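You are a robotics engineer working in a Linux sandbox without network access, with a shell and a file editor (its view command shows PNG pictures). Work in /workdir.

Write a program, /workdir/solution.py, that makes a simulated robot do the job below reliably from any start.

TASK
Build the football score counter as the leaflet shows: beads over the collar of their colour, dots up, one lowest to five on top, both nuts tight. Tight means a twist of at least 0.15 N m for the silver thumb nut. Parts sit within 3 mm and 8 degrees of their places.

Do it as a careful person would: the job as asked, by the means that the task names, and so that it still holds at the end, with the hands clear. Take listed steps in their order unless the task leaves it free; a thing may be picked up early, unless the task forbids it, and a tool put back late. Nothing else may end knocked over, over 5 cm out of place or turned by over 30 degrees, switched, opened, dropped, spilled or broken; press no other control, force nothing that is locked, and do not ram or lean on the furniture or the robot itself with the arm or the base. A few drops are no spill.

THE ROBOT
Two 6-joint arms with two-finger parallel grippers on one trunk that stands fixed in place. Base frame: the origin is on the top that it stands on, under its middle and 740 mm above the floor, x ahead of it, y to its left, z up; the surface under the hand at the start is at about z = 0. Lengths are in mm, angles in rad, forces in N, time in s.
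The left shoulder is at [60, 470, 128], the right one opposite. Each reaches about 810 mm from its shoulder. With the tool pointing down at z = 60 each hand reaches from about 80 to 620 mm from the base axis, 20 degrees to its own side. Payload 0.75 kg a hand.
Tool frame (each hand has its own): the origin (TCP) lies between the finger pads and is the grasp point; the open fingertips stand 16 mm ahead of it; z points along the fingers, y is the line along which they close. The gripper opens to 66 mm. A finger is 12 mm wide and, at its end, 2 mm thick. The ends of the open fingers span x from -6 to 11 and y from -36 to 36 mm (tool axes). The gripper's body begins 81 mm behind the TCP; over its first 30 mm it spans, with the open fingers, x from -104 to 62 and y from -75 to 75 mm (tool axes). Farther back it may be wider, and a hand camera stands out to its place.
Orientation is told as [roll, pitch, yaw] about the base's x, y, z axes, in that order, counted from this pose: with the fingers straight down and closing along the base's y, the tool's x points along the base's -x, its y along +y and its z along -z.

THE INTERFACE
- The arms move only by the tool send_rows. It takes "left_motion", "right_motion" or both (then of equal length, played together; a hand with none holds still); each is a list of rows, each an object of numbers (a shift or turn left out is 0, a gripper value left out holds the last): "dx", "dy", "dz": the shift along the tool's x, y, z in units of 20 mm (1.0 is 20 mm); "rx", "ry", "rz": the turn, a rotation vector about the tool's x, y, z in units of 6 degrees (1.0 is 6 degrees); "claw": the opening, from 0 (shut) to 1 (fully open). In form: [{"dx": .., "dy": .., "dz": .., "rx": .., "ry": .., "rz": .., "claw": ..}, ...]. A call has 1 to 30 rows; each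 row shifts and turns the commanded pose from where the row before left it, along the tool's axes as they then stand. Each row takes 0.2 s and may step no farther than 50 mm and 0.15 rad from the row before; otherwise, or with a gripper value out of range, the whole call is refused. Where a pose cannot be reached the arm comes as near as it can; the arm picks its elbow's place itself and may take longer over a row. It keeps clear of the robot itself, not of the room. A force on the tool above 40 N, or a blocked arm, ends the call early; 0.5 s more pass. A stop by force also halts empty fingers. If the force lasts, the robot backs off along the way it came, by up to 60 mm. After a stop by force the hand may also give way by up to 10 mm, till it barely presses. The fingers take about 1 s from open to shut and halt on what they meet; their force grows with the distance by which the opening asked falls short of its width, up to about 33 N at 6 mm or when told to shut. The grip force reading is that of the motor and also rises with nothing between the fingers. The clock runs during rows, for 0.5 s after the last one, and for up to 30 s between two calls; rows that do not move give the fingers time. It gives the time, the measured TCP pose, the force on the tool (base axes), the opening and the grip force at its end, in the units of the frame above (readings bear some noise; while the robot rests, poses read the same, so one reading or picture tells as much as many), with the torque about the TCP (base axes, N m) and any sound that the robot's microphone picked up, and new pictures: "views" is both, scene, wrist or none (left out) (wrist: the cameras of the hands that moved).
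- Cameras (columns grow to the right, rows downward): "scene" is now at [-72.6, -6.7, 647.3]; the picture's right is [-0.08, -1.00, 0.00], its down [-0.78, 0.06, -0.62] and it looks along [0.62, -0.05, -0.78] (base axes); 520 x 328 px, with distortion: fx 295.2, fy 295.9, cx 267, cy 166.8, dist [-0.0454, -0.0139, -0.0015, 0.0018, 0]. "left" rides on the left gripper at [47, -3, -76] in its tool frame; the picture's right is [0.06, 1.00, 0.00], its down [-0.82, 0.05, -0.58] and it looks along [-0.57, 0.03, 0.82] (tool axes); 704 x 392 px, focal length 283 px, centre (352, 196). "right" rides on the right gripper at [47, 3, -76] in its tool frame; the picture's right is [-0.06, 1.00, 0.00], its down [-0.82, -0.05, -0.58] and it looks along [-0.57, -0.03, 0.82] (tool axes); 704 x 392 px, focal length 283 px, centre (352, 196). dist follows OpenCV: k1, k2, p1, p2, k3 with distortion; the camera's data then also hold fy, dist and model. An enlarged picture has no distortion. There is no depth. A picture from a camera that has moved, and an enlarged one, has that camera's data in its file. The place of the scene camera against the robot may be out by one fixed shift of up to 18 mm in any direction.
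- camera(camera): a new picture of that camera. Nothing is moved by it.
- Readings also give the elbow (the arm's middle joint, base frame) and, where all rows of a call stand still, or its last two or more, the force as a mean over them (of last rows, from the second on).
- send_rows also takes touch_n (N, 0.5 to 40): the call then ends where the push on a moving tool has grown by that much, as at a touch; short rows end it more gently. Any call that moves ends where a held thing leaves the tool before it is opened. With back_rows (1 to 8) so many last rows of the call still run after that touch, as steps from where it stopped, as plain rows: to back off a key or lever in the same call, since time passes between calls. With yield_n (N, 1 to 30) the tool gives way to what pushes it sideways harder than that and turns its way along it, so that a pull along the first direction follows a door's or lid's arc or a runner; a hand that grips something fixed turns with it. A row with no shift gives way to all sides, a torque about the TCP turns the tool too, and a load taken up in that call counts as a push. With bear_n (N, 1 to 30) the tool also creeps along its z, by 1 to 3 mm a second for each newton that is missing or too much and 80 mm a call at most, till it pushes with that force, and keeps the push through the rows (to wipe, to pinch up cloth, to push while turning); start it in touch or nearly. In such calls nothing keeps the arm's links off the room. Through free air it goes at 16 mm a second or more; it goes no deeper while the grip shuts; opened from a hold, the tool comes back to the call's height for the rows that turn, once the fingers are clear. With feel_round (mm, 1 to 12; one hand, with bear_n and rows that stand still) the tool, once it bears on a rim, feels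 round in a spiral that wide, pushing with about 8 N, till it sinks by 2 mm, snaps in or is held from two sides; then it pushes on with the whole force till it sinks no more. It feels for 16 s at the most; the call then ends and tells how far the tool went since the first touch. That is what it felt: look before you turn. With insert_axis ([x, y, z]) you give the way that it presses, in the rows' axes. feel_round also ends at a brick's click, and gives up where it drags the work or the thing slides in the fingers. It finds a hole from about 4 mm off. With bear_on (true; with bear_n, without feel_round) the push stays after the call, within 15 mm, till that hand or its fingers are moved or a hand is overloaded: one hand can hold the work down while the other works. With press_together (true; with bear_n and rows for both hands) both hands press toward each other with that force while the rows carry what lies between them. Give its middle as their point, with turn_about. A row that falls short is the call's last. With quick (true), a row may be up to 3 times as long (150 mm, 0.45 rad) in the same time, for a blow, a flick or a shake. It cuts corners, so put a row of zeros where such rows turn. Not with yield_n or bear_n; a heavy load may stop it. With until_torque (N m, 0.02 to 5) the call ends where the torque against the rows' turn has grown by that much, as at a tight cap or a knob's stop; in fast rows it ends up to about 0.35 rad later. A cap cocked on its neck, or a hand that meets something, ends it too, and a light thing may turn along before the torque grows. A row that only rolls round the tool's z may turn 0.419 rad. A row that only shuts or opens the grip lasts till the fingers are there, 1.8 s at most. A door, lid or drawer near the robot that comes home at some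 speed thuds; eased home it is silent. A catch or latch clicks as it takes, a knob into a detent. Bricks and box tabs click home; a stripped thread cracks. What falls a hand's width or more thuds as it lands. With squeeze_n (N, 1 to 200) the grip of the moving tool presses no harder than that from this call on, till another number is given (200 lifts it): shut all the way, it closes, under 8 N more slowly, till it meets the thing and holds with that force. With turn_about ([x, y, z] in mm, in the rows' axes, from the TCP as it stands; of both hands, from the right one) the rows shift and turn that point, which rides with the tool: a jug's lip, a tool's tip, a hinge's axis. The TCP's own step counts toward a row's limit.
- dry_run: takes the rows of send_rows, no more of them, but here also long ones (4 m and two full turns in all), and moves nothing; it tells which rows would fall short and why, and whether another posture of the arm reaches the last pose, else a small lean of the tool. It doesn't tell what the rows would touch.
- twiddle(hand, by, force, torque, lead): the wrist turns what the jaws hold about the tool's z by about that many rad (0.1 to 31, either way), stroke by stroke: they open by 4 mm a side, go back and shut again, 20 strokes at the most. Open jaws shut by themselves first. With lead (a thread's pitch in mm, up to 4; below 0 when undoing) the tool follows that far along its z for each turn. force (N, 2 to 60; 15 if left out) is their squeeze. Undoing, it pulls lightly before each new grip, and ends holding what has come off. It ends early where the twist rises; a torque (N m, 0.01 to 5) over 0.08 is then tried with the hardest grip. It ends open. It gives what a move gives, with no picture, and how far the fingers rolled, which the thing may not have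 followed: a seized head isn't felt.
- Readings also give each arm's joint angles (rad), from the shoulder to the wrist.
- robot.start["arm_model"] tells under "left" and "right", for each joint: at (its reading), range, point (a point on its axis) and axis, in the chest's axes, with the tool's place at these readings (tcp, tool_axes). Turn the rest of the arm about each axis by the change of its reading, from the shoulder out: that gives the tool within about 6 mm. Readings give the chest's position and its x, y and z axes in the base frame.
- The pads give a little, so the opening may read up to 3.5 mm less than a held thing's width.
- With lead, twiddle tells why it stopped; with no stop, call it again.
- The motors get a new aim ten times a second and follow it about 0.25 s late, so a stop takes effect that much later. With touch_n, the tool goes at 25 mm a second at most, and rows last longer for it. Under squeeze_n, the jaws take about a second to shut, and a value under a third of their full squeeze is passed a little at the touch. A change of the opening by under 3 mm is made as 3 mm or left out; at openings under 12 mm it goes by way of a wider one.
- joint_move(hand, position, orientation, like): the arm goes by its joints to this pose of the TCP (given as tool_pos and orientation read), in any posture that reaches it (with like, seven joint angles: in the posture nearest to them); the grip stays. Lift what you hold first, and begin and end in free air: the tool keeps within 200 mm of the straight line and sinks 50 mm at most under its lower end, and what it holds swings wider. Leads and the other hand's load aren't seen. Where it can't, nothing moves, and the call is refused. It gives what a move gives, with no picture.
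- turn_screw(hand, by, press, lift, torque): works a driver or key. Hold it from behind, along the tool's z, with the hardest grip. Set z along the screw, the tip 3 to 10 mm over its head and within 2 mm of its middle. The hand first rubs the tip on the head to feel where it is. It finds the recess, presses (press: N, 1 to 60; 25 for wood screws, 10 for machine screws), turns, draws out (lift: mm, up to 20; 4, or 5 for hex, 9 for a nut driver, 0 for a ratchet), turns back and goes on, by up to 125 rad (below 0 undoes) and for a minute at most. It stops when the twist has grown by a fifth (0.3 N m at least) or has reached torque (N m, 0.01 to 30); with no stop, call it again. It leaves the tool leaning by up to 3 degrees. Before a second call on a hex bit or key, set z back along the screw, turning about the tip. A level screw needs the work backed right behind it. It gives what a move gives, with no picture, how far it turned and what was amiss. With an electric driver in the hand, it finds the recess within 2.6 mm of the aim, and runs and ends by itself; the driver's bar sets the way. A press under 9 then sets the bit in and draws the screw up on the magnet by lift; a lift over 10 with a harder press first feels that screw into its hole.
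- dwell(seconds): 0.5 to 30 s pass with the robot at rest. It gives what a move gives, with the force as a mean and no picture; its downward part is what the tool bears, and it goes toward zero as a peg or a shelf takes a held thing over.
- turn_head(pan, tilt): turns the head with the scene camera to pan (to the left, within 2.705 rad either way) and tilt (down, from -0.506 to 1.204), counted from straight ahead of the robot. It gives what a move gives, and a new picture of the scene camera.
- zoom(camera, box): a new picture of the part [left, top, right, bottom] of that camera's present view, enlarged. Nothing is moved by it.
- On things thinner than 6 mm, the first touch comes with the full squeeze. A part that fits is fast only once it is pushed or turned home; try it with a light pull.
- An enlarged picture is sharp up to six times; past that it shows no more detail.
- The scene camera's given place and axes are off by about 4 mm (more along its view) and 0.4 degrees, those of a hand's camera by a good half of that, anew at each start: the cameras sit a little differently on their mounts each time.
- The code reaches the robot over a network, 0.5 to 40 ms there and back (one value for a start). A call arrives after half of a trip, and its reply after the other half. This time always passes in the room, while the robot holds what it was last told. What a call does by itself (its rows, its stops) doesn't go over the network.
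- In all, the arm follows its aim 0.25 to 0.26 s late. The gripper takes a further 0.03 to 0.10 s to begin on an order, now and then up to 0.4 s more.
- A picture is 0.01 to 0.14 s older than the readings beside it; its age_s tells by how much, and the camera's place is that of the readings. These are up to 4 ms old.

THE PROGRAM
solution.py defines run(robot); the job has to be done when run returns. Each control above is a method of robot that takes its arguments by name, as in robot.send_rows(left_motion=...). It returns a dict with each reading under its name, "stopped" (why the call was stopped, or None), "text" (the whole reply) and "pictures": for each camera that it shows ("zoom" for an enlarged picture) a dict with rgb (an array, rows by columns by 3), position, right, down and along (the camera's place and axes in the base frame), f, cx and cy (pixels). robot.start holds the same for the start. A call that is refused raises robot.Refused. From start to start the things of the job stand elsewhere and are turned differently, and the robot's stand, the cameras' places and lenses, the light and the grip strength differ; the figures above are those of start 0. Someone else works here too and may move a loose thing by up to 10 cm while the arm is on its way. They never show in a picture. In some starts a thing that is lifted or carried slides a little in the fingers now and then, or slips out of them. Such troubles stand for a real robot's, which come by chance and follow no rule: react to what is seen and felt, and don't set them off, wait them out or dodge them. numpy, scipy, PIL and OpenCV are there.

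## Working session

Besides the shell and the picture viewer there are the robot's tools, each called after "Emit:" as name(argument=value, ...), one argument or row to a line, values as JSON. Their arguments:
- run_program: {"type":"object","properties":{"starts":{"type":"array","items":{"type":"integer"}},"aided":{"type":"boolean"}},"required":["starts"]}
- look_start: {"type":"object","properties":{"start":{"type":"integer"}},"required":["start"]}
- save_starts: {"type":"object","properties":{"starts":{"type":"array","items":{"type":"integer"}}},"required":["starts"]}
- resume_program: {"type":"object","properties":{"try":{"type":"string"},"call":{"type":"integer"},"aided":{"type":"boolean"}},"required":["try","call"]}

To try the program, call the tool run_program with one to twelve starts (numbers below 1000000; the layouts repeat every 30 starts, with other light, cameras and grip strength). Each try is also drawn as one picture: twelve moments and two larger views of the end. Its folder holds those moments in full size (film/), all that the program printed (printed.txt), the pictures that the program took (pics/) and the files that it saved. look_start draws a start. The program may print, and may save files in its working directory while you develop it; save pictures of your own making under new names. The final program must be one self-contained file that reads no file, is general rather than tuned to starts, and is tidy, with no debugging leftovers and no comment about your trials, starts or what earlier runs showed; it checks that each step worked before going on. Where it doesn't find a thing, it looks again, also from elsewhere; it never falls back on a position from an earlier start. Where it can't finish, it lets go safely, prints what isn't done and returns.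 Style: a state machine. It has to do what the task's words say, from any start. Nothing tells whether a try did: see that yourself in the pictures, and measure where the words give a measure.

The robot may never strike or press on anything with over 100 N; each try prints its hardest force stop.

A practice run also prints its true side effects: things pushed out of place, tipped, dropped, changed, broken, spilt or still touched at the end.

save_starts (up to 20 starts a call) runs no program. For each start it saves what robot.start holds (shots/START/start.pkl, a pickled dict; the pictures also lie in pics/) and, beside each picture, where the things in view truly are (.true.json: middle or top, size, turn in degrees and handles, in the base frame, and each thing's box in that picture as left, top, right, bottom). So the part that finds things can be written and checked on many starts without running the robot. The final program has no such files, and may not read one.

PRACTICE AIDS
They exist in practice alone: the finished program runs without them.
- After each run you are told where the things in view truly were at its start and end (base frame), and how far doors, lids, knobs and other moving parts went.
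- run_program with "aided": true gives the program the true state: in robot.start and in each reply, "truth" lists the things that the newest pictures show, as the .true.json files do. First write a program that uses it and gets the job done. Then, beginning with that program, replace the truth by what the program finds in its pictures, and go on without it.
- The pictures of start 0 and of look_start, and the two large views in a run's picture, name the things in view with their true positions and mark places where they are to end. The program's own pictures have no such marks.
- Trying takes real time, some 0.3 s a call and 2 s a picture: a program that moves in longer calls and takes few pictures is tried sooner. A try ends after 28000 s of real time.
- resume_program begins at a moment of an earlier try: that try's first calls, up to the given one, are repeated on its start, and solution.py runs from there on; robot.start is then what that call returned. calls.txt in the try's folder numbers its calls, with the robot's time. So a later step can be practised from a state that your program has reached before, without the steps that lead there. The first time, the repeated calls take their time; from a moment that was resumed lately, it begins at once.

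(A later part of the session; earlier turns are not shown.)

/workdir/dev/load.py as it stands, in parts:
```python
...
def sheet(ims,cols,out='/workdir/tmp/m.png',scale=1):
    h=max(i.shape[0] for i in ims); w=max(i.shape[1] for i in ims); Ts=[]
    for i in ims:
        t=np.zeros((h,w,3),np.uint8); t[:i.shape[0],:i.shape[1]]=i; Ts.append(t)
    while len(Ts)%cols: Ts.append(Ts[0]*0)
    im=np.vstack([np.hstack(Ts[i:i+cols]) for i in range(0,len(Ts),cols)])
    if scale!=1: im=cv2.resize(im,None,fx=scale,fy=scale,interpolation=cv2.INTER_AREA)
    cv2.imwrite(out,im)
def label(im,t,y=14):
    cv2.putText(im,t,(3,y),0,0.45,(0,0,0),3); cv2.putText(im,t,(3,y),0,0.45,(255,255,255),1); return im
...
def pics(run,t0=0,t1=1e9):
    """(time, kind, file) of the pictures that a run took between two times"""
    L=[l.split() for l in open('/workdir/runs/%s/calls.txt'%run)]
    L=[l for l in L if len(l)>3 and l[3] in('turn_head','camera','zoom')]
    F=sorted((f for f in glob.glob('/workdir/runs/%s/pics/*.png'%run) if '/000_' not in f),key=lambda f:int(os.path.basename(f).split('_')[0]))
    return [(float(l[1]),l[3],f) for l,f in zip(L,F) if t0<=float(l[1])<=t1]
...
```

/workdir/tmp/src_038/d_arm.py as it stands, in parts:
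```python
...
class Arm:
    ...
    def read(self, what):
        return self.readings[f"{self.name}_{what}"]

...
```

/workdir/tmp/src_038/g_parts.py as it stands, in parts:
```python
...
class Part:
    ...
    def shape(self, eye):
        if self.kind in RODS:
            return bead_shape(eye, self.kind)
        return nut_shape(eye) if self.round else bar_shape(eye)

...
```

Emit:
run_program(
  starts=[420,421,422,423,424,425,426,427,428,429,430,431],
)

```text
start 420: the program ran to its end; ended at 931 s after 717 calls; force stops 0; side effects: none; picture: runs/038_start420/film.png
truly, at the start (base frame, mm): score counter foot middle [305.0, 29.0, 94.0], turned -93.0 degrees; red number one bead middle [259.0, 191.0, 17.0], turned -169.0 degrees; red number two bead middle [236.0, 254.0, 17.0], turned -174.0 degrees; red number three bead middle [431.0, 325.0, 15.0], turned 11.0 degrees; red number four bead middle [478.0, 122.0, 9.0], turned -42.0 degrees; red number five bead middle [320.0, 247.0, 17.0], turned -31.0 degrees; blue number one bead middle [228.0, -228.0, 15.0], turned 44.0 degrees; blue number two bead middle [390.0, -247.0, 17.0], turned 97.0 degrees; blue number three bead middle [383.0, -177.0, 17.0], turned 83.0 degrees; blue number four bead middle [423.0, -116.0, 17.0], turned 60.0 degrees; blue number five bead middle [314.0, -284.0, 17.0], turned -127.0 degrees; counter end bar middle [395.0, 230.0, 23.0], turned -90.0 degrees; silver thumb nut middle [405.0, 111.0, 12.0], turned 44.0 degrees; silver thumb nut middle [226.0, -287.0, 12.0], turned -26.0 degrees; red bead board middle [330.0, 230.0, 8.0], turned -90.0 degrees; blue bead board middle [330.0, -190.0, 4.0], turned -90.0 degrees
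truly, at the end (base frame, mm): score counter foot middle [310.0, 2.0, 94.0], turned -108.0 degrees; red number one bead middle [320.0, 31.0, 34.0], turned -168.0 degrees; red number two bead middle [320.0, 32.0, 52.0], turned -87.0 degrees; red number three bead middle [320.0, 32.0, 70.0], turned -125.0 degrees; red number four bead middle [319.0, 32.0, 88.0], turned 38.0 degrees; red number five bead middle [320.0, 31.0, 106.0], turned -57.0 degrees; blue number one bead middle [300.0, -29.0, 34.0], turned -59.0 degrees; blue number two bead middle [299.0, -29.0, 52.0], turned 16.0 degrees; blue number three bead middle [299.0, -29.0, 70.0], turned 108.0 degrees; blue number four bead middle [300.0, -29.0, 88.0], turned 67.0 degrees; blue number five bead middle [299.0, -29.0, 106.0], turned -115.0 degrees; counter end bar middle [310.0, 1.0, 172.0], turned -108.0 degrees; silver thumb nut middle [320.0, 32.0, 188.0], turned 79.0 degrees; silver thumb nut middle [300.0, -29.0, 188.0], turned 62.0 degrees; table football ball middle [364.0, -431.0, 22.0], turned 125.0 degrees; small ball dish middle [364.0, -431.0, 10.0], turned -55.0 degrees
The counter is built and both nuts are tight.

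start 421: the program ran to its end; ended at 931 s after 688 calls; force stops 0; side effects: none; picture: runs/038_start421/film.png
truly, at the start (base frame, mm): score counter foot middle [267.0, 67.0, 94.0], turned -89.0 degrees; red number one bead middle [186.0, 160.0, 14.0], turned 83.0 degrees; red number two bead middle [188.0, 338.0, 17.0], turned 94.0 degrees; red number three bead middle [286.0, 277.0, 17.0], turned -89.0 degrees; red number four bead middle [284.0, 347.0, 17.0], turned -89.0 degrees; red number five bead middle [192.0, 260.0, 17.0], turned -38.0 degrees; blue number one bead middle [219.0, -258.0, 14.0], turned 39.0 degrees; blue number two bead middle [360.0, -66.0, 17.0], turned 124.0 degrees; blue number three bead middle [337.0, -213.0, 17.0], turned 42.0 degrees; blue number four bead middle [192.0, -88.0, 17.0], turned -27.0 degrees; blue number five bead middle [210.0, -158.0, 17.0], turned 121.0 degrees; counter end bar middle [396.0, 273.0, 16.0], turned 127.0 degrees; silver thumb nut middle [305.0, 176.0, 18.0], turned -107.0 degrees; silver thumb nut middle [297.0, -14.0, 14.0], turned -3.0 degrees; red bead board middle [281.0, 277.0, 8.0], turned -89.0 degrees; blue bead board middle [280.0, -140.0, 4.0], turned -90.0 degrees
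truly, at the end (base frame, mm): score counter foot middle [267.0, 69.0, 94.0], turned -88.0 degrees; red number one bead middle [266.0, 101.0, 34.0], turned 64.0 degrees; red number two bead middle [266.0, 101.0, 52.0], turned 94.0 degrees; red number three bead middle [266.0, 101.0, 70.0], turned -107.0 degrees; red number four bead middle [266.0, 100.0, 88.0], turned -119.0 degrees; red number five bead middle [266.0, 100.0, 106.0], turned -40.0 degrees; blue number one bead middle [268.0, 37.0, 34.0], turned -115.0 degrees; blue number two bead middle [269.0, 37.0, 52.0], turned 104.0 degrees; blue number three bead middle [268.0, 37.0, 70.0], turned 171.0 degrees; blue number four bead middle [268.0, 37.0, 88.0], turned -27.0 degrees; blue number five bead middle [269.0, 37.0, 106.0], turned 86.0 degrees; counter end bar middle [267.0, 70.0, 172.0], turned 92.0 degrees; silver thumb nut middle [266.0, 101.0, 188.0], turned -25.0 degrees; silver thumb nut middle [268.0, 37.0, 188.0], turned -146.0 degrees; red-striped towel middle [346.0, 521.0, 20.0], its own corners [[441.0, 598.0, 2.0], [374.0, 513.0, 1.0], [283.0, 443.0, 1.0], [299.0, 630.0, 1.0]], 24% lying open; table football ball middle [389.0, -364.0, 22.0], turned 60.0 degrees
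The counter is built and both nuts are tight.

start 422: the program ran to its end; ended at 872 s after 769 calls; force stops 0; side effects: none; picture: runs/038_start422/film.png
truly, at the start (base frame, mm): score counter foot middle [302.0, 8.0, 94.0], turned -21.0 degrees; red number one bead middle [286.0, 156.0, 17.0], turned 135.0 degrees; red number two bead middle [255.0, 312.0, 17.0], turned -80.0 degrees; red number three bead middle [335.0, 230.0, 17.0], turned -90.0 degrees; red number four bead middle [335.0, 300.0, 17.0], turned -90.0 degrees; red number five bead middle [270.0, 230.0, 17.0], turned -90.0 degrees; blue number one bead middle [434.0, -180.0, 14.0], turned 102.0 degrees; blue number two bead middle [431.0, -117.0, 15.0], turned 44.0 degrees; blue number three bead middle [306.0, -91.0, 17.0], turned -141.0 degrees; blue number four bead middle [354.0, -171.0, 17.0], turned 135.0 degrees; blue number five bead middle [277.0, -201.0, 17.0], turned 164.0 degrees; counter end bar middle [440.0, 314.0, 14.0], turned -158.0 degrees; silver thumb nut middle [448.0, 131.0, 10.0], turned -60.0 degrees; silver thumb nut middle [294.0, -284.0, 18.0], turned 82.0 degrees; blue bead board middle [330.0, -190.0, 4.0], turned -90.0 degrees; red bead board middle [330.0, 230.0, 8.0], turned -90.0 degrees
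truly, at the end (base frame, mm): score counter foot middle [280.0, 30.0, 94.0], turned -9.0 degrees; red number one bead middle [249.0, 35.0, 34.0], turned -142.0 degrees; red number two bead middle [249.0, 35.0, 52.0], turned -53.0 degrees; red number three bead middle [248.0, 35.0, 70.0], turned -98.0 degrees; red number four bead middle [249.0, 35.0, 88.0], turned -113.0 degrees; red number five bead middle [248.0, 35.0, 106.0], turned -84.0 degrees; blue number one bead middle [311.0, 25.0, 34.0], turned -160.0 degrees; blue number two bead middle [311.0, 25.0, 52.0], turned 131.0 degrees; blue number three bead middle [311.0, 25.0, 70.0], turned -129.0 degrees; blue number four bead middle [312.0, 26.0, 88.0], turned 155.0 degrees; blue number five bead middle [311.0, 25.0, 106.0], turned -149.0 degrees; counter end bar middle [177.0, 277.0, 7.0], turned 100.0 degrees; silver thumb nut middle [448.0, 131.0, 10.0], turned -60.0 degrees; silver thumb nut middle [294.0, -284.0, 18.0], turned 82.0 degrees; table football ball middle [384.0, -358.0, 22.0], turned 125.0 degrees; red-striped towel middle [396.0, 471.0, 20.0], its own corners [[491.0, 548.0, 2.0], [424.0, 463.0, 1.0], [333.0, 393.0, 1.0], [349.0, 580.0, 1.0]], 24% lying open
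Not done (the end bar is not in the fingers as it should be): the end bar, a tight nut on the red rod, a tight nut on the blue rod.

start 423: the program ran to its end; ended at 900 s after 672 calls; force stops 0; side effects: none; picture: runs/038_start423/film.png
truly, at the start (base frame, mm): score counter foot middle [305.0, 89.0, 94.0], turned -88.0 degrees; red number one bead middle [186.0, 194.0, 17.0], turned 21.0 degrees; red number two bead middle [197.0, 376.0, 17.0], turned -166.0 degrees; red number three bead middle [307.0, 323.0, 17.0], turned -19.0 degrees; red number four bead middle [366.0, 198.0, 17.0], turned 51.0 degrees; red number five bead middle [206.0, 251.0, 17.0], turned -139.0 degrees; blue number one bead middle [177.0, -253.0, 17.0], turned -21.0 degrees; blue number two bead middle [301.0, -184.0, 17.0], turned 67.0 degrees; blue number three bead middle [212.0, -184.0, 17.0], turned 54.0 degrees; blue number four bead middle [316.0, -109.0, 17.0], turned -10.0 degrees; blue number five bead middle [361.0, -182.0, 17.0], turned 171.0 degrees; counter end bar middle [382.0, 297.0, 15.0], turned 90.0 degrees; silver thumb nut middle [435.0, 229.0, 10.0], turned 106.0 degrees; silver thumb nut middle [351.0, -59.0, 18.0], turned 115.0 degrees; blue bead board middle [273.0, -155.0, 4.0], turned -95.0 degrees; red bead board middle [280.0, 280.0, 8.0], turned -90.0 degrees
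truly, at the end (base frame, mm): score counter foot middle [308.0, 91.0, 94.0], turned -89.0 degrees; red number one bead middle [307.0, 123.0, 34.0], turned 83.0 degrees; red number two bead middle [307.0, 123.0, 52.0], turned 173.0 degrees; red number three bead middle [307.0, 123.0, 70.0], turned -35.0 degrees; red number four bead middle [306.0, 123.0, 88.0], turned 58.0 degrees; red number five bead middle [307.0, 124.0, 106.0], turned -146.0 degrees; blue number one bead middle [308.0, 59.0, 34.0], turned -58.0 degrees; blue number two bead middle [309.0, 59.0, 52.0], turned 51.0 degrees; blue number three bead middle [309.0, 59.0, 70.0], turned 55.0 degrees; blue number four bead middle [308.0, 59.0, 88.0], turned -58.0 degrees; blue number five bead middle [308.0, 59.0, 106.0], turned -96.0 degrees; counter end bar middle [308.0, 91.0, 172.0], turned 92.0 degrees; silver thumb nut middle [307.0, 123.0, 188.0], turned -160.0 degrees; silver thumb nut middle [308.0, 59.0, 188.0], turned 23.0 degrees; table football ball middle [299.0, -347.0, 22.0], turned 92.0 degrees; red-striped towel middle [346.0, 521.0, 20.0], its own corners [[441.0, 598.0, 2.0], [374.0, 513.0, 1.0], [283.0, 443.0, 1.0], [299.0, 630.0, 1.0]], 24% lying open
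The counter is built and both nuts are tight.

start 424: the program ran to its end; ended at 987 s after 742 calls; force stops 1, the hardest at 47 N; side effects: none; picture: runs/038_start424/film.png
truly, at the start (base frame, mm): score counter foot middle [255.0, -45.0, 94.0], turned -99.0 degrees; red number one bead middle [235.0, 116.0, 17.0], turned -147.0 degrees; red number two bead middle [232.0, 289.0, 17.0], turned -144.0 degrees; red number three bead middle [351.0, 64.0, 15.0], turned 112.0 degrees; red number four bead middle [424.0, 254.0, 9.0], turned 58.0 degrees; red number five bead middle [202.0, 211.0, 17.0], turned 41.0 degrees; blue number one bead middle [237.0, -210.0, 17.0], turned 151.0 degrees; blue number two bead middle [310.0, -177.0, 17.0], turned -21.0 degrees; blue number three bead middle [249.0, -358.0, 14.0], turned -13.0 degrees; blue number four bead middle [377.0, -343.0, 17.0], turned 81.0 degrees; blue number five bead middle [378.0, -223.0, 17.0], turned 175.0 degrees; counter end bar middle [379.0, 166.0, 18.0], turned -167.0 degrees; silver thumb nut middle [409.0, 91.0, 10.0], turned 58.0 degrees; silver thumb nut middle [342.0, -283.0, 18.0], turned -164.0 degrees; red bead board middle [280.0, 180.0, 8.0], turned -90.0 degrees; score counter leaflet middle [551.0, -127.0, 133.0], turned -88.0 degrees
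truly, at the end (base frame, mm): score counter foot middle [258.0, -47.0, 94.0], turned -103.0 degrees; red number one bead middle [264.0, -16.0, 34.0], turned -82.0 degrees; red number two bead middle [265.0, -16.0, 52.0], turned -127.0 degrees; red number three bead middle [265.0, -16.0, 70.0], turned 83.0 degrees; red number four bead middle [264.0, -16.0, 88.0], turned -43.0 degrees; red number five bead middle [264.0, -16.0, 106.0], turned 21.0 degrees; blue number one bead middle [251.0, -78.0, 34.0], turned 122.0 degrees; blue number two bead middle [251.0, -79.0, 52.0], turned -16.0 degrees; blue number three bead middle [251.0, -79.0, 70.0], turned 167.0 degrees; blue number four bead middle [251.0, -79.0, 88.0], turned 77.0 degrees; blue number five bead middle [251.0, -79.0, 106.0], turned -159.0 degrees; counter end bar middle [258.0, -46.0, 172.0], turned -103.0 degrees; silver thumb nut middle [265.0, -16.0, 188.0], turned 127.0 degrees; silver thumb nut middle [251.0, -79.0, 188.0], turned -35.0 degrees; red-striped towel middle [346.0, 421.0, 20.0], its own corners [[441.0, 498.0, 2.0], [374.0, 413.0, 1.0], [283.0, 343.0, 1.0], [299.0, 530.0, 1.0]], 24% lying open; table football ball middle [405.0, -459.0, 22.0], turned 91.0 degrees
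The counter is built and both nuts are tight.

start 425: the program ran to its end; ended at 1164 s after 848 calls; force stops 0; side effects: none; picture: runs/038_start425/film.png
truly, at the start (base frame, mm): score counter foot middle [320.0, -90.0, 94.0], turned 162.0 degrees; red number one bead middle [279.0, 44.0, 17.0], turned -63.0 degrees; red number two bead middle [244.0, 222.0, 17.0], turned 28.0 degrees; red number three bead middle [328.0, 148.0, 17.0], turned -135.0 degrees; red number four bead middle [335.0, 200.0, 17.0], turned -90.0 degrees; red number five bead middle [252.0, 126.0, 17.0], turned 101.0 degrees; blue number one bead middle [437.0, -213.0, 13.0], turned -71.0 degrees; blue number two bead middle [433.0, -270.0, 14.0], turned 1.0 degrees; blue number three bead middle [260.0, -258.0, 17.0], turned 150.0 degrees; blue number four bead middle [332.0, -241.0, 17.0], turned 87.0 degrees; blue number five bead middle [327.0, -312.0, 17.0], turned 13.0 degrees; counter end bar middle [444.0, 205.0, 16.0], turned -132.0 degrees; silver thumb nut middle [387.0, 111.0, 18.0], turned -122.0 degrees; silver thumb nut middle [271.0, -345.0, 18.0], turned -167.0 degrees; red bead board middle [330.0, 130.0, 8.0], turned -90.0 degrees; blue bead board middle [330.0, -290.0, 4.0], turned -90.0 degrees
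truly, at the end (base frame, mm): score counter foot middle [320.0, -91.0, 94.0], turned 161.0 degrees; red number one bead middle [350.0, -101.0, 34.0], turned -113.0 degrees; red number two bead middle [351.0, -101.0, 52.0], turned 25.0 degrees; red number three bead middle [351.0, -102.0, 70.0], turned 63.0 degrees; red number four bead middle [350.0, -102.0, 88.0], turned 104.0 degrees; red number five bead middle [351.0, -102.0, 106.0], turned 97.0 degrees; blue number one bead middle [290.0, -81.0, 34.0], turned 37.0 degrees; blue number two bead middle [290.0, -80.0, 52.0], turned 85.0 degrees; blue number three bead middle [290.0, -80.0, 70.0], turned 120.0 degrees; blue number four bead middle [291.0, -81.0, 88.0], turned 68.0 degrees; blue number five bead middle [291.0, -81.0, 106.0], turned 11.0 degrees; counter end bar middle [320.0, -91.0, 172.0], turned 161.0 degrees; silver thumb nut middle [290.0, -80.0, 188.0], turned 107.0 degrees; silver thumb nut middle [346.0, -95.0, 193.0], turned -97.0 degrees; table football ball middle [412.0, -490.0, 22.0], turned 75.0 degrees; red-striped towel middle [396.0, 371.0, 20.0], its own corners [[491.0, 448.0, 2.0], [424.0, 363.0, 1.0], [333.0, 293.0, 1.0], [349.0, 480.0, 1.0]], 24% lying open
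Not done (a thumb nut is not to be seen): a tight nut on the red rod.

start 426: the program ran to its end; ended at 867 s after 649 calls; force stops 0; side effects: none; picture: runs/038_start426/film.png
truly, at the start (base frame, mm): score counter foot middle [253.0, 42.0, 94.0], turned -16.0 degrees; red number one bead middle [141.0, 131.0, 17.0], turned 137.0 degrees; red number two bead middle [141.0, 279.0, 17.0], turned 26.0 degrees; red number three bead middle [297.0, 325.0, 17.0], turned 72.0 degrees; red number four bead middle [235.0, 300.0, 17.0], turned -90.0 degrees; red number five bead middle [165.0, 214.0, 17.0], turned -114.0 degrees; blue number one bead middle [321.0, -224.0, 17.0], turned 2.0 degrees; blue number two bead middle [239.0, -256.0, 17.0], turned 40.0 degrees; blue number three bead middle [312.0, -307.0, 17.0], turned 93.0 degrees; blue number four bead middle [329.0, -94.0, 14.0], turned -65.0 degrees; blue number five bead middle [168.0, -281.0, 17.0], turned -152.0 degrees; counter end bar middle [339.0, 212.0, 14.0], turned -27.0 degrees; silver thumb nut middle [227.0, 248.0, 18.0], turned -55.0 degrees; silver thumb nut middle [292.0, -154.0, 18.0], turned 123.0 degrees; red bead board middle [230.0, 230.0, 8.0], turned -90.0 degrees; blue bead board middle [233.0, -206.0, 4.0], turned -88.0 degrees
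truly, at the end (base frame, mm): score counter foot middle [254.0, 44.0, 94.0], turned -10.0 degrees; red number one bead middle [223.0, 50.0, 34.0], turned -176.0 degrees; red number two bead middle [223.0, 50.0, 52.0], turned 64.0 degrees; red number three bead middle [223.0, 50.0, 70.0], turned 34.0 degrees; red number four bead middle [223.0, 50.0, 88.0], turned -73.0 degrees; red number five bead middle [223.0, 49.0, 106.0], turned -97.0 degrees; blue number one bead middle [286.0, 38.0, 34.0], turned -55.0 degrees; blue number two bead middle [286.0, 39.0, 52.0], turned 53.0 degrees; blue number three bead middle [286.0, 38.0, 70.0], turned 112.0 degrees; blue number four bead middle [286.0, 38.0, 88.0], turned 35.0 degrees; blue number five bead middle [285.0, 39.0, 106.0], turned -153.0 degrees; counter end bar middle [255.0, 44.0, 172.0], turned -10.0 degrees; silver thumb nut middle [223.0, 50.0, 188.0], turned 38.0 degrees; silver thumb nut middle [286.0, 39.0, 188.0], turned -171.0 degrees; red-striped towel middle [296.0, 471.0, 20.0], its own corners [[391.0, 548.0, 2.0], [324.0, 463.0, 1.0], [233.0, 393.0, 1.0], [249.0, 580.0, 1.0]], 24% lying open; table football ball middle [232.0, -384.0, 22.0], turned 76.0 degrees
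The counter is built and both nuts are tight.

start 427: the program ran to its end; ended at 962 s after 719 calls; force stops 0; side effects: none; picture: runs/038_start427/film.png
truly, at the start (base frame, mm): score counter foot middle [265.0, -33.0, 94.0], turned 130.0 degrees; red number one bead middle [263.0, 139.0, 17.0], turned 167.0 degrees; red number two bead middle [264.0, 270.0, 17.0], turned 129.0 degrees; red number three bead middle [339.0, 101.0, 17.0], turned -42.0 degrees; red number four bead middle [341.0, 279.0, 17.0], turned 28.0 degrees; red number five bead middle [278.0, 212.0, 17.0], turned -33.0 degrees; blue number one bead middle [286.0, -273.0, 17.0], turned 0.0 degrees; blue number two bead middle [407.0, -329.0, 17.0], turned 69.0 degrees; blue number three bead middle [395.0, -139.0, 17.0], turned 169.0 degrees; blue number four bead middle [382.0, -245.0, 17.0], turned -154.0 degrees; blue number five bead middle [313.0, -200.0, 17.0], turned 22.0 degrees; counter end bar middle [437.0, 259.0, 14.0], turned 174.0 degrees; silver thumb nut middle [435.0, 169.0, 12.0], turned -18.0 degrees; silver thumb nut middle [293.0, -323.0, 18.0], turned 68.0 degrees; red bead board middle [330.0, 180.0, 8.0], turned -90.0 degrees; blue bead board middle [329.0, -246.0, 4.0], turned -85.0 degrees
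truly, at the end (base frame, mm): score counter foot middle [246.0, -32.0, 94.0], turned 109.0 degrees; red number one bead middle [256.0, -62.0, 34.0], turned -172.0 degrees; red number two bead middle [257.0, -62.0, 52.0], turned 96.0 degrees; red number three bead middle [256.0, -62.0, 70.0], turned -102.0 degrees; red number four bead middle [256.0, -62.0, 88.0], turned 166.0 degrees; red number five bead middle [256.0, -62.0, 106.0], turned 54.0 degrees; blue number one bead middle [235.0, -2.0, 34.0], turned 7.0 degrees; blue number two bead middle [236.0, -1.0, 52.0], turned 118.0 degrees; blue number three bead middle [236.0, -1.0, 70.0], turned -176.0 degrees; blue number four bead middle [235.0, -1.0, 88.0], turned 134.0 degrees; blue number five bead middle [235.0, -2.0, 106.0], turned 38.0 degrees; counter end bar middle [245.0, -32.0, 172.0], turned 109.0 degrees; silver thumb nut middle [235.0, -1.0, 188.0], turned 11.0 degrees; silver thumb nut middle [256.0, -62.0, 188.0], turned -174.0 degrees; table football ball middle [406.0, -422.0, 22.0], turned 107.0 degrees; red-striped towel middle [396.0, 421.0, 20.0], its own corners [[491.0, 498.0, 2.0], [424.0, 413.0, 1.0], [333.0, 343.0, 1.0], [349.0, 530.0, 1.0]], 24% lying open
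The counter is built and both nuts are tight.

start 428: the program ran to its end; ended at 967 s after 735 calls; force stops 1, the hardest at 48 N; side effects: none; picture: runs/038_start428/film.png
truly, at the start (base frame, mm): score counter foot middle [264.0, 27.0, 94.0], turned 120.0 degrees; red number one bead middle [238.0, 183.0, 17.0], turned -3.0 degrees; red number two bead middle [294.0, 347.0, 15.0], turned 43.0 degrees; red number three bead middle [337.0, 258.0, 17.0], turned -55.0 degrees; red number four bead middle [456.0, 130.0, 9.0], turned -41.0 degrees; red number five bead middle [270.0, 230.0, 17.0], turned -90.0 degrees; blue number one bead middle [409.0, -108.0, 17.0], turned 166.0 degrees; blue number two bead middle [330.0, -116.0, 17.0], turned 23.0 degrees; blue number three bead middle [250.0, -135.0, 17.0], turned -178.0 degrees; blue number four bead middle [299.0, -180.0, 17.0], turned 83.0 degrees; blue number five bead middle [400.0, -287.0, 17.0], turned -147.0 degrees; counter end bar middle [432.0, 256.0, 19.0], turned 138.0 degrees; silver thumb nut middle [385.0, 104.0, 12.0], turned -78.0 degrees; silver thumb nut middle [325.0, -297.0, 18.0], turned -123.0 degrees; red bead board middle [330.0, 230.0, 8.0], turned -90.0 degrees; blue bead board middle [330.0, -190.0, 4.0], turned -90.0 degrees
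truly, at the end (base frame, mm): score counter foot middle [267.0, 12.0, 94.0], turned 109.0 degrees; red number one bead middle [278.0, -18.0, 34.0], turned 68.0 degrees; red number two bead middle [277.0, -19.0, 52.0], turned 170.0 degrees; red number three bead middle [278.0, -19.0, 70.0], turned -137.0 degrees; red number four bead middle [277.0, -19.0, 88.0], turned -58.0 degrees; red number five bead middle [278.0, -19.0, 106.0], turned -142.0 degrees; blue number one bead middle [256.0, 42.0, 34.0], turned 127.0 degrees; blue number two bead middle [256.0, 41.0, 52.0], turned 48.0 degrees; blue number three bead middle [257.0, 41.0, 70.0], turned 138.0 degrees; blue number four bead middle [257.0, 42.0, 88.0], turned 109.0 degrees; blue number five bead middle [256.0, 42.0, 106.0], turned -92.0 degrees; counter end bar middle [266.0, 11.0, 172.0], turned 109.0 degrees; silver thumb nut middle [256.0, 42.0, 188.0], turned -63.0 degrees; silver thumb nut middle [277.0, -19.0, 188.0], turned 9.0 degrees; table football ball middle [341.0, -408.0, 22.0], turned 107.0 degrees; small ball dish middle [341.0, -408.0, 10.0], turned -73.0 degrees
The counter is built and both nuts are tight.

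start 429: the program ran to its end; ended at 1361 s after 1031 calls; force stops 0; side effects: none; picture: runs/038_start429/film.png
truly, at the start (base frame, mm): score counter foot middle [346.0, -32.0, 94.0], turned 95.0 degrees; red number one bead middle [315.0, 84.0, 17.0], turned -50.0 degrees; red number two bead middle [232.0, 289.0, 14.0], turned 23.0 degrees; red number three bead middle [411.0, 257.0, 17.0], turned 65.0 degrees; red number four bead middle [377.0, 76.0, 17.0], turned 29.0 degrees; red number five bead middle [289.0, 183.0, 17.0], turned 141.0 degrees; blue number one bead middle [403.0, -236.0, 17.0], turned -85.0 degrees; blue number two bead middle [227.0, -203.0, 14.0], turned 135.0 degrees; blue number three bead middle [271.0, -132.0, 17.0], turned -164.0 degrees; blue number four bead middle [254.0, -334.0, 17.0], turned -10.0 degrees; blue number five bead middle [399.0, -178.0, 17.0], turned 149.0 degrees; counter end bar middle [462.0, 79.0, 7.0], turned 97.0 degrees; silver thumb nut middle [405.0, 192.0, 18.0], turned 102.0 degrees; silver thumb nut middle [419.0, -289.0, 18.0], turned -173.0 degrees; blue bead board middle [330.0, -240.0, 4.0], turned -90.0 degrees; red bead board middle [330.0, 180.0, 8.0], turned -90.0 degrees
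truly, at the end (base frame, mm): score counter foot middle [301.0, 1.0, 94.0], turned 126.0 degrees; red number one bead middle [321.0, -24.0, 34.0], turned -52.0 degrees; red number two bead middle [320.0, -24.0, 52.0], turned 104.0 degrees; red number three bead middle [320.0, -24.0, 70.0], turned 26.0 degrees; red number four bead middle [320.0, -24.0, 88.0], turned -4.0 degrees; red number five bead middle [320.0, -24.0, 106.0], turned 118.0 degrees; blue number one bead middle [282.0, 26.0, 34.0], turned -139.0 degrees; blue number two bead middle [282.0, 27.0, 52.0], turned 23.0 degrees; blue number three bead middle [282.0, 27.0, 70.0], turned -157.0 degrees; blue number four bead middle [282.0, 27.0, 88.0], turned 55.0 degrees; blue number five bead middle [282.0, 27.0, 106.0], turned -161.0 degrees; counter end bar middle [301.0, 2.0, 172.0], turned 126.0 degrees; silver thumb nut middle [138.0, -380.0, 14.0], turned 57.0 degrees; silver thumb nut middle [282.0, 27.0, 188.0], turned 127.0 degrees; table football ball middle [367.0, -449.0, 22.0], turned 60.0 degrees; red-striped towel middle [396.0, 421.0, 20.0], its own corners [[491.0, 498.0, 2.0], [424.0, 413.0, 1.0], [333.0, 343.0, 1.0], [349.0, 530.0, 1.0]], 24% lying open
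Not done (a thumb nut is not to be seen): a tight nut on the red rod.

start 430: the program ran to its end; ended at 994 s after 731 calls; force stops 0; side effects: none; picture: runs/038_start430/film.png
truly, at the start (base frame, mm): score counter foot middle [240.0, -34.0, 94.0], turned -166.0 degrees; red number one bead middle [125.0, 65.0, 14.0], turned -43.0 degrees; red number two bead middle [128.0, 288.0, 9.0], turned 55.0 degrees; red number three bead middle [435.0, 225.0, 9.0], turned -154.0 degrees; red number four bead middle [370.0, 178.0, 9.0], turned -32.0 degrees; red number five bead middle [153.0, 143.0, 17.0], turned -152.0 degrees; blue number one bead middle [258.0, -362.0, 13.0], turned -88.0 degrees; blue number two bead middle [263.0, -207.0, 17.0], turned 30.0 degrees; blue number three bead middle [165.0, -122.0, 14.0], turned -94.0 degrees; blue number four bead middle [170.0, -357.0, 15.0], turned 153.0 degrees; blue number five bead middle [181.0, -254.0, 17.0], turned -125.0 degrees; counter end bar middle [234.0, 231.0, 19.0], turned -8.0 degrees; silver thumb nut middle [302.0, 73.0, 18.0], turned -131.0 degrees; silver thumb nut middle [287.0, -144.0, 18.0], turned 161.0 degrees; table football ball middle [346.0, -402.0, 22.0], turned 112.0 degrees; score counter leaflet middle [494.0, -71.0, 133.0], turned -89.0 degrees
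truly, at the end (base frame, mm): score counter foot middle [242.0, -37.0, 94.0], turned -169.0 degrees; red number one bead middle [274.0, -31.0, 34.0], turned 44.0 degrees; red number two bead middle [274.0, -31.0, 52.0], turned 57.0 degrees; red number three bead middle [274.0, -30.0, 70.0], turned 131.0 degrees; red number four bead middle [273.0, -30.0, 88.0], turned -79.0 degrees; red number five bead middle [274.0, -30.0, 106.0], turned -124.0 degrees; blue number one bead middle [212.0, -43.0, 34.0], turned 116.0 degrees; blue number two bead middle [211.0, -43.0, 52.0], turned 30.0 degrees; blue number three bead middle [211.0, -44.0, 70.0], turned -79.0 degrees; blue number four bead middle [211.0, -43.0, 88.0], turned -4.0 degrees; blue number five bead middle [211.0, -43.0, 106.0], turned -133.0 degrees; counter end bar middle [243.0, -37.0, 172.0], turned -168.0 degrees; silver thumb nut middle [211.0, -43.0, 188.0], turned -136.0 degrees; silver thumb nut middle [274.0, -30.0, 188.0], turned -75.0 degrees; red-striped towel middle [296.0, 421.0, 20.0], its own corners [[391.0, 498.0, 2.0], [324.0, 413.0, 1.0], [233.0, 343.0, 1.0], [249.0, 530.0, 1.0]], 24% lying open; table football ball middle [346.0, -402.0, 22.0], turned 112.0 degrees
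The counter is built and both nuts are tight.

start 431: the program ran to its end; ended at 848 s after 633 calls; force stops 0; side effects: none; picture: runs/038_start431/film.png
truly, at the start (base frame, mm): score counter foot middle [260.0, 20.0, 94.0], turned -90.0 degrees; red number one bead middle [225.0, 137.0, 17.0], turned -124.0 degrees; red number two bead middle [290.0, 335.0, 17.0], turned 53.0 degrees; red number three bead middle [425.0, 209.0, 9.0], turned 6.0 degrees; red number four bead middle [290.0, 170.0, 17.0], turned -166.0 degrees; red number five bead middle [191.0, 237.0, 17.0], turned 93.0 degrees; blue number one bead middle [346.0, -293.0, 17.0], turned 49.0 degrees; blue number two bead middle [321.0, -72.0, 14.0], turned -44.0 degrees; blue number three bead middle [386.0, -223.0, 14.0], turned -148.0 degrees; blue number four bead middle [212.0, -81.0, 17.0], turned 170.0 degrees; blue number five bead middle [233.0, -174.0, 17.0], turned -65.0 degrees; counter end bar middle [345.0, 230.0, 23.0], turned -90.0 degrees; silver thumb nut middle [385.0, 120.0, 10.0], turned -81.0 degrees; silver thumb nut middle [280.0, -282.0, 18.0], turned 169.0 degrees; red bead board middle [280.0, 230.0, 8.0], turned -90.0 degrees; blue bead board middle [280.0, -190.0, 4.0], turned -90.0 degrees
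truly, at the end (base frame, mm): score counter foot middle [267.0, 19.0, 94.0], turned -92.0 degrees; red number one bead middle [268.0, 51.0, 34.0], turned -123.0 degrees; red number two bead middle [269.0, 51.0, 52.0], turned -6.0 degrees; red number three bead middle [268.0, 52.0, 70.0], turned -78.0 degrees; red number four bead middle [268.0, 51.0, 88.0], turned 158.0 degrees; red number five bead middle [268.0, 52.0, 106.0], turned 91.0 degrees; blue number one bead middle [266.0, -13.0, 34.0], turned 28.0 degrees; blue number two bead middle [266.0, -13.0, 52.0], turned -31.0 degrees; blue number three bead middle [266.0, -13.0, 70.0], turned -18.0 degrees; blue number four bead middle [266.0, -13.0, 88.0], turned 136.0 degrees; blue number five bead middle [266.0, -12.0, 106.0], turned -64.0 degrees; counter end bar middle [267.0, 20.0, 172.0], turned -92.0 degrees; silver thumb nut middle [268.0, 51.0, 188.0], turned 18.0 degrees; silver thumb nut middle [266.0, -13.0, 188.0], turned -51.0 degrees; table football ball middle [339.0, -419.0, 22.0], turned 55.0 degrees; red-striped towel middle [346.0, 471.0, 20.0], its own corners [[441.0, 548.0, 2.0], [374.0, 463.0, 1.0], [283.0, 393.0, 1.0], [299.0, 580.0, 1.0]], 24% lying open
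The counter is built and both nuts are tight.
```

```bash
cd /workdir; cat dev/load.py; ls runs/038_start422/pics | wc -l; ls runs/038_start422/pics | tail -5; ls runs/038_start422
```

```text
import glob,json,pickle,os,sys,cv2,numpy as np
PIXEL_SHIFT=0.5
for _f in sorted(glob.glob('/workdir/src/*.py')): exec(compile(open(_f).read(),_f,'exec'))
def shot(png):
    d=json.load(open(png[:-4]+'.json')); d={k:(np.array(v) if isinstance(v,list) else v) for k,v in d.items()}
    d['rgb']=cv2.imread(png)[:,:,::-1].copy(); return d
def draw(pic,fit,scale=1,im=None):
    if im is None: im=cv2.resize(pic.rgb[:,:,::-1].copy(),None,fx=scale,fy=scale,interpolation=cv2.INTER_CUBIC)
    px=pic.project(apply(fit.pose,fit.edges.points))
    for p,s in zip(px,fit.support):
        if abs(p).max()>5000: continue
        c=(128,128,128) if not np.isfinite(s) else (0,255,255) if s>.35 else (255,0,255)
        cv2.circle(im,tuple(np.rint(((p+.5)*scale-.5)*16).astype(int)),12,c,-1,cv2.LINE_AA,4)
    return im
def sheet(ims,cols,out='/workdir/tmp/m.png',scale=1):
    h=max(i.shape[0] for i in ims); w=max(i.shape[1] for i in ims); Ts=[]
    for i in ims:
        t=np.zeros((h,w,3),np.uint8); t[:i.shape[0],:i.shape[1]]=i; Ts.append(t)
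    while len(Ts)%cols: Ts.append(Ts[0]*0)
    im=np.vstack([np.hstack(Ts[i:i+cols]) for i in range(0,len(Ts),cols)])
    if scale!=1: im=cv2.resize(im,None,fx=scale,fy=scale,interpolation=cv2.INTER_AREA)
    cv2.imwrite(out,im)
def label(im,t,y=14):
    cv2.putText(im,t,(3,y),0,0.45,(0,0,0),3); cv2.putText(im,t,(3,y),0,0.45,(255,255,255),1); return im
np.set_printoptions(precision=2,suppress=True,linewidth=170)
def pics(run,t0=0,t1=1e9):
    """(time, kind, file) of the pictures that a run took between two times"""
    L=[l.split() for l in open('/workdir/runs/%s/calls.txt'%run)]
    L=[l for l in L if len(l)>3 and l[3] in('turn_head','camera','zoom')]
    F=sorted((f for f in glob.glob('/workdir/runs/%s/pics/*.png'%run) if '/000_' not in f),key=lambda f:int(os.path.basename(f).split('_')[0]))
    return [(float(l[1]),l[3],f) for l,f in zip(L,F) if t0<=float(l[1])<=t1]
def head_shift(run):
    import re
    l=[l for l in open('/workdir/runs/%s/log.txt'%run) if l.startswith('  off')][-1]
    return np.array(re.search(r'shift \[(.*?)\]',l).group(1).split(),float)
def tiles(run,t):
    """TopView of the first survey after time t"""
    P=pics(run,t); k=next(i for i,p in enumerate(P) if p[1]=='camera' and 'scene' in p[2])
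    ps=[Picture(shot(p[2])) for p in P[k:k+7]]
    for p in ps: p.pose=shifted(p.pose,head_shift(run))
    return TopView(ps)
726
799_zoom.png
800_zoom.json
800_zoom.png
801_zoom.json
801_zoom.png
calls.txt
film
film.png
pics
printed.txt
solution.py
```

View /workdir/runs/038_start422/film.png

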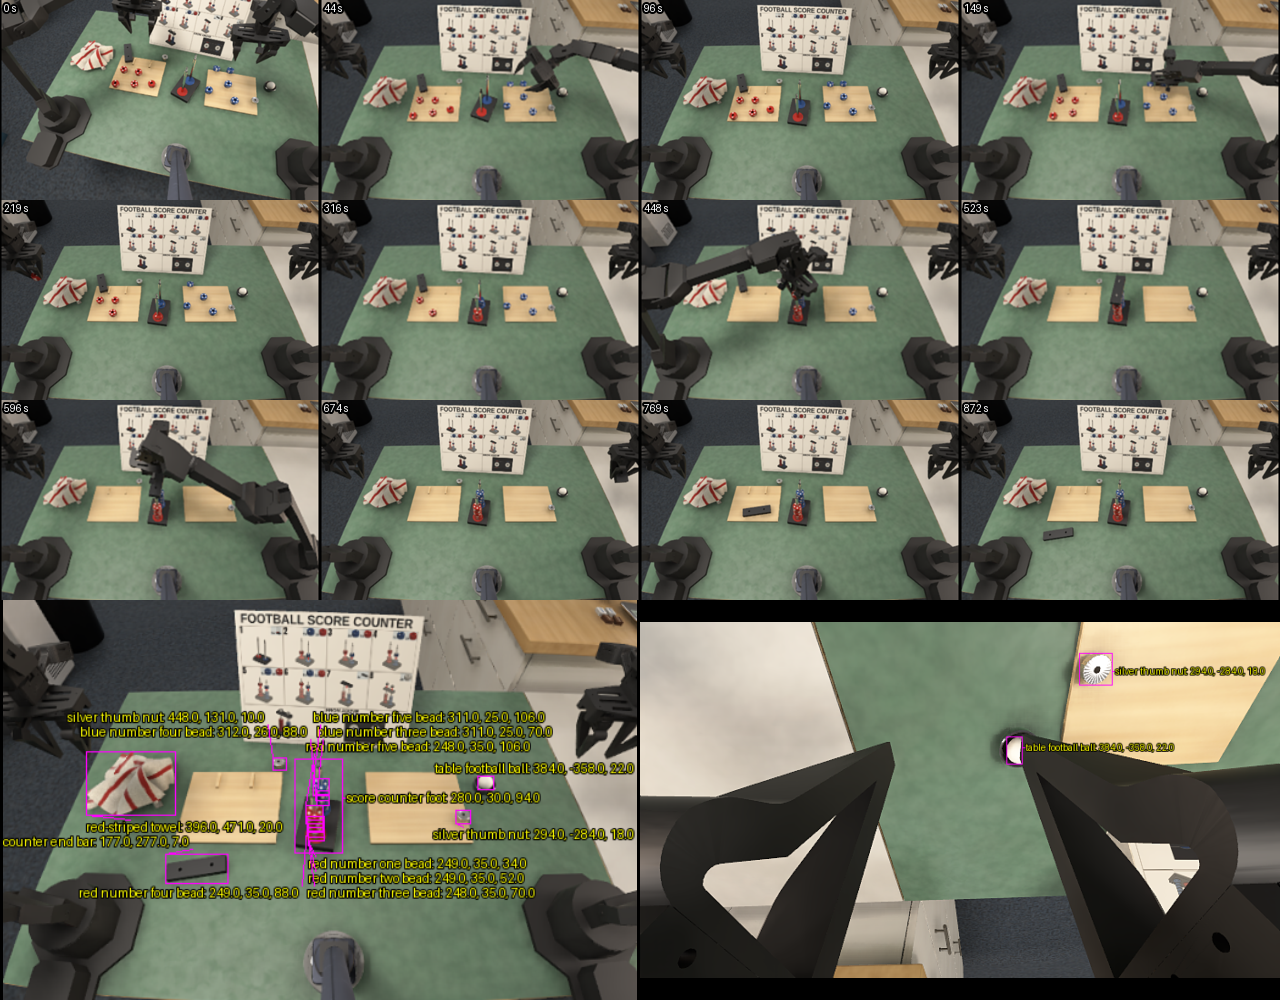

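```bash
cd /workdir && cat > tmp/show.py <<'EOF'
import sys
exec(open('/workdir/dev/load.py').read())
run,t0,t1=sys.argv[1],float(sys.argv[2]),float(sys.argv[3]); skip=len(sys.argv)>4
P=pics(run,t0,t1); ims=[]; k=0
while k<len(P):
    t,kind,f=P[k]
    if kind=='camera' and 'scene' in f: k+=7; continue
    im=cv2.imread(f); im=cv2.resize(im,(320,int(320*im.shape[0]/im.shape[1])),interpolation=cv2.INTER_AREA)
    ims.append(label(im,'%.0f %s'%(t,os.path.basename(f)[:-4]))); k+=1
print(len(ims)); sheet(ims[:30],5)
EOF
python tmp/show.py 038_start422 470 640; awk '$2>=470 && $2<=640 && $4!="zoom"{printf "%s:%s ", $2, substr($4,1,4)}' runs/038_start422/calls.txt
```

```text
45
471.5:send 473.9:send 476.7:send 476.8:came 478.0:send 479.3:send 481.2:send 483.4:send 485.5:send 486.6:send 488.9:send 493.1:send 493.1:came 496.6:send 496.6:came 498.5:send 498.5:came 500.3:send 501.2:send 502.6:send 504.3:send 504.3:came 506.7:send 509.4:send 509.5:came 509.6:came 510.9:send 512.3:send 513.8:send 515.3:send 516.2:send 517.4:send 518.9:send 522.8:send 522.8:came 530.8:send 531.7:send 531.8:came 533.5:send 533.5:came 535.3:send 535.4:came 537.2:send 538.1:send 539.2:send 540.9:send 541.0:came 543.1:send 543.1:came 543.2:came 544.6:send 545.9:send 546.7:join 547.5:join 548.2:join 549.0:join 549.8:join 550.6:join 551.4:join 552.1:join 553.7:send 555.2:send 556.1:send 557.2:send 558.8:send 565.3:send 566.0:send 566.0:came 567.2:dry_ 571.6:send 571.6:came 573.4:dry_ 579.9:send 580.7:send 580.8:came 581.2:dry_ 587.7:send 588.9:send 588.9:came 590.9:send 590.9:came 592.5:send 593.5:send 594.6:send 596.3:send 596.3:came 598.6:send 598.7:came 598.8:came 599.0:dry_ 601.1:send 602.4:send 603.2:join 604.0:join 604.7:join 605.5:join 607.0:send 608.6:send 609.7:send 611.3:send 615.6:send 615.7:came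 620.9:send 620.9:came 622.2:dry_ 628.7:send 628.8:came 629.8:join 630.8:send 630.8:dry_ 637.1:send 637.1:came 638.4:dry_ 
```

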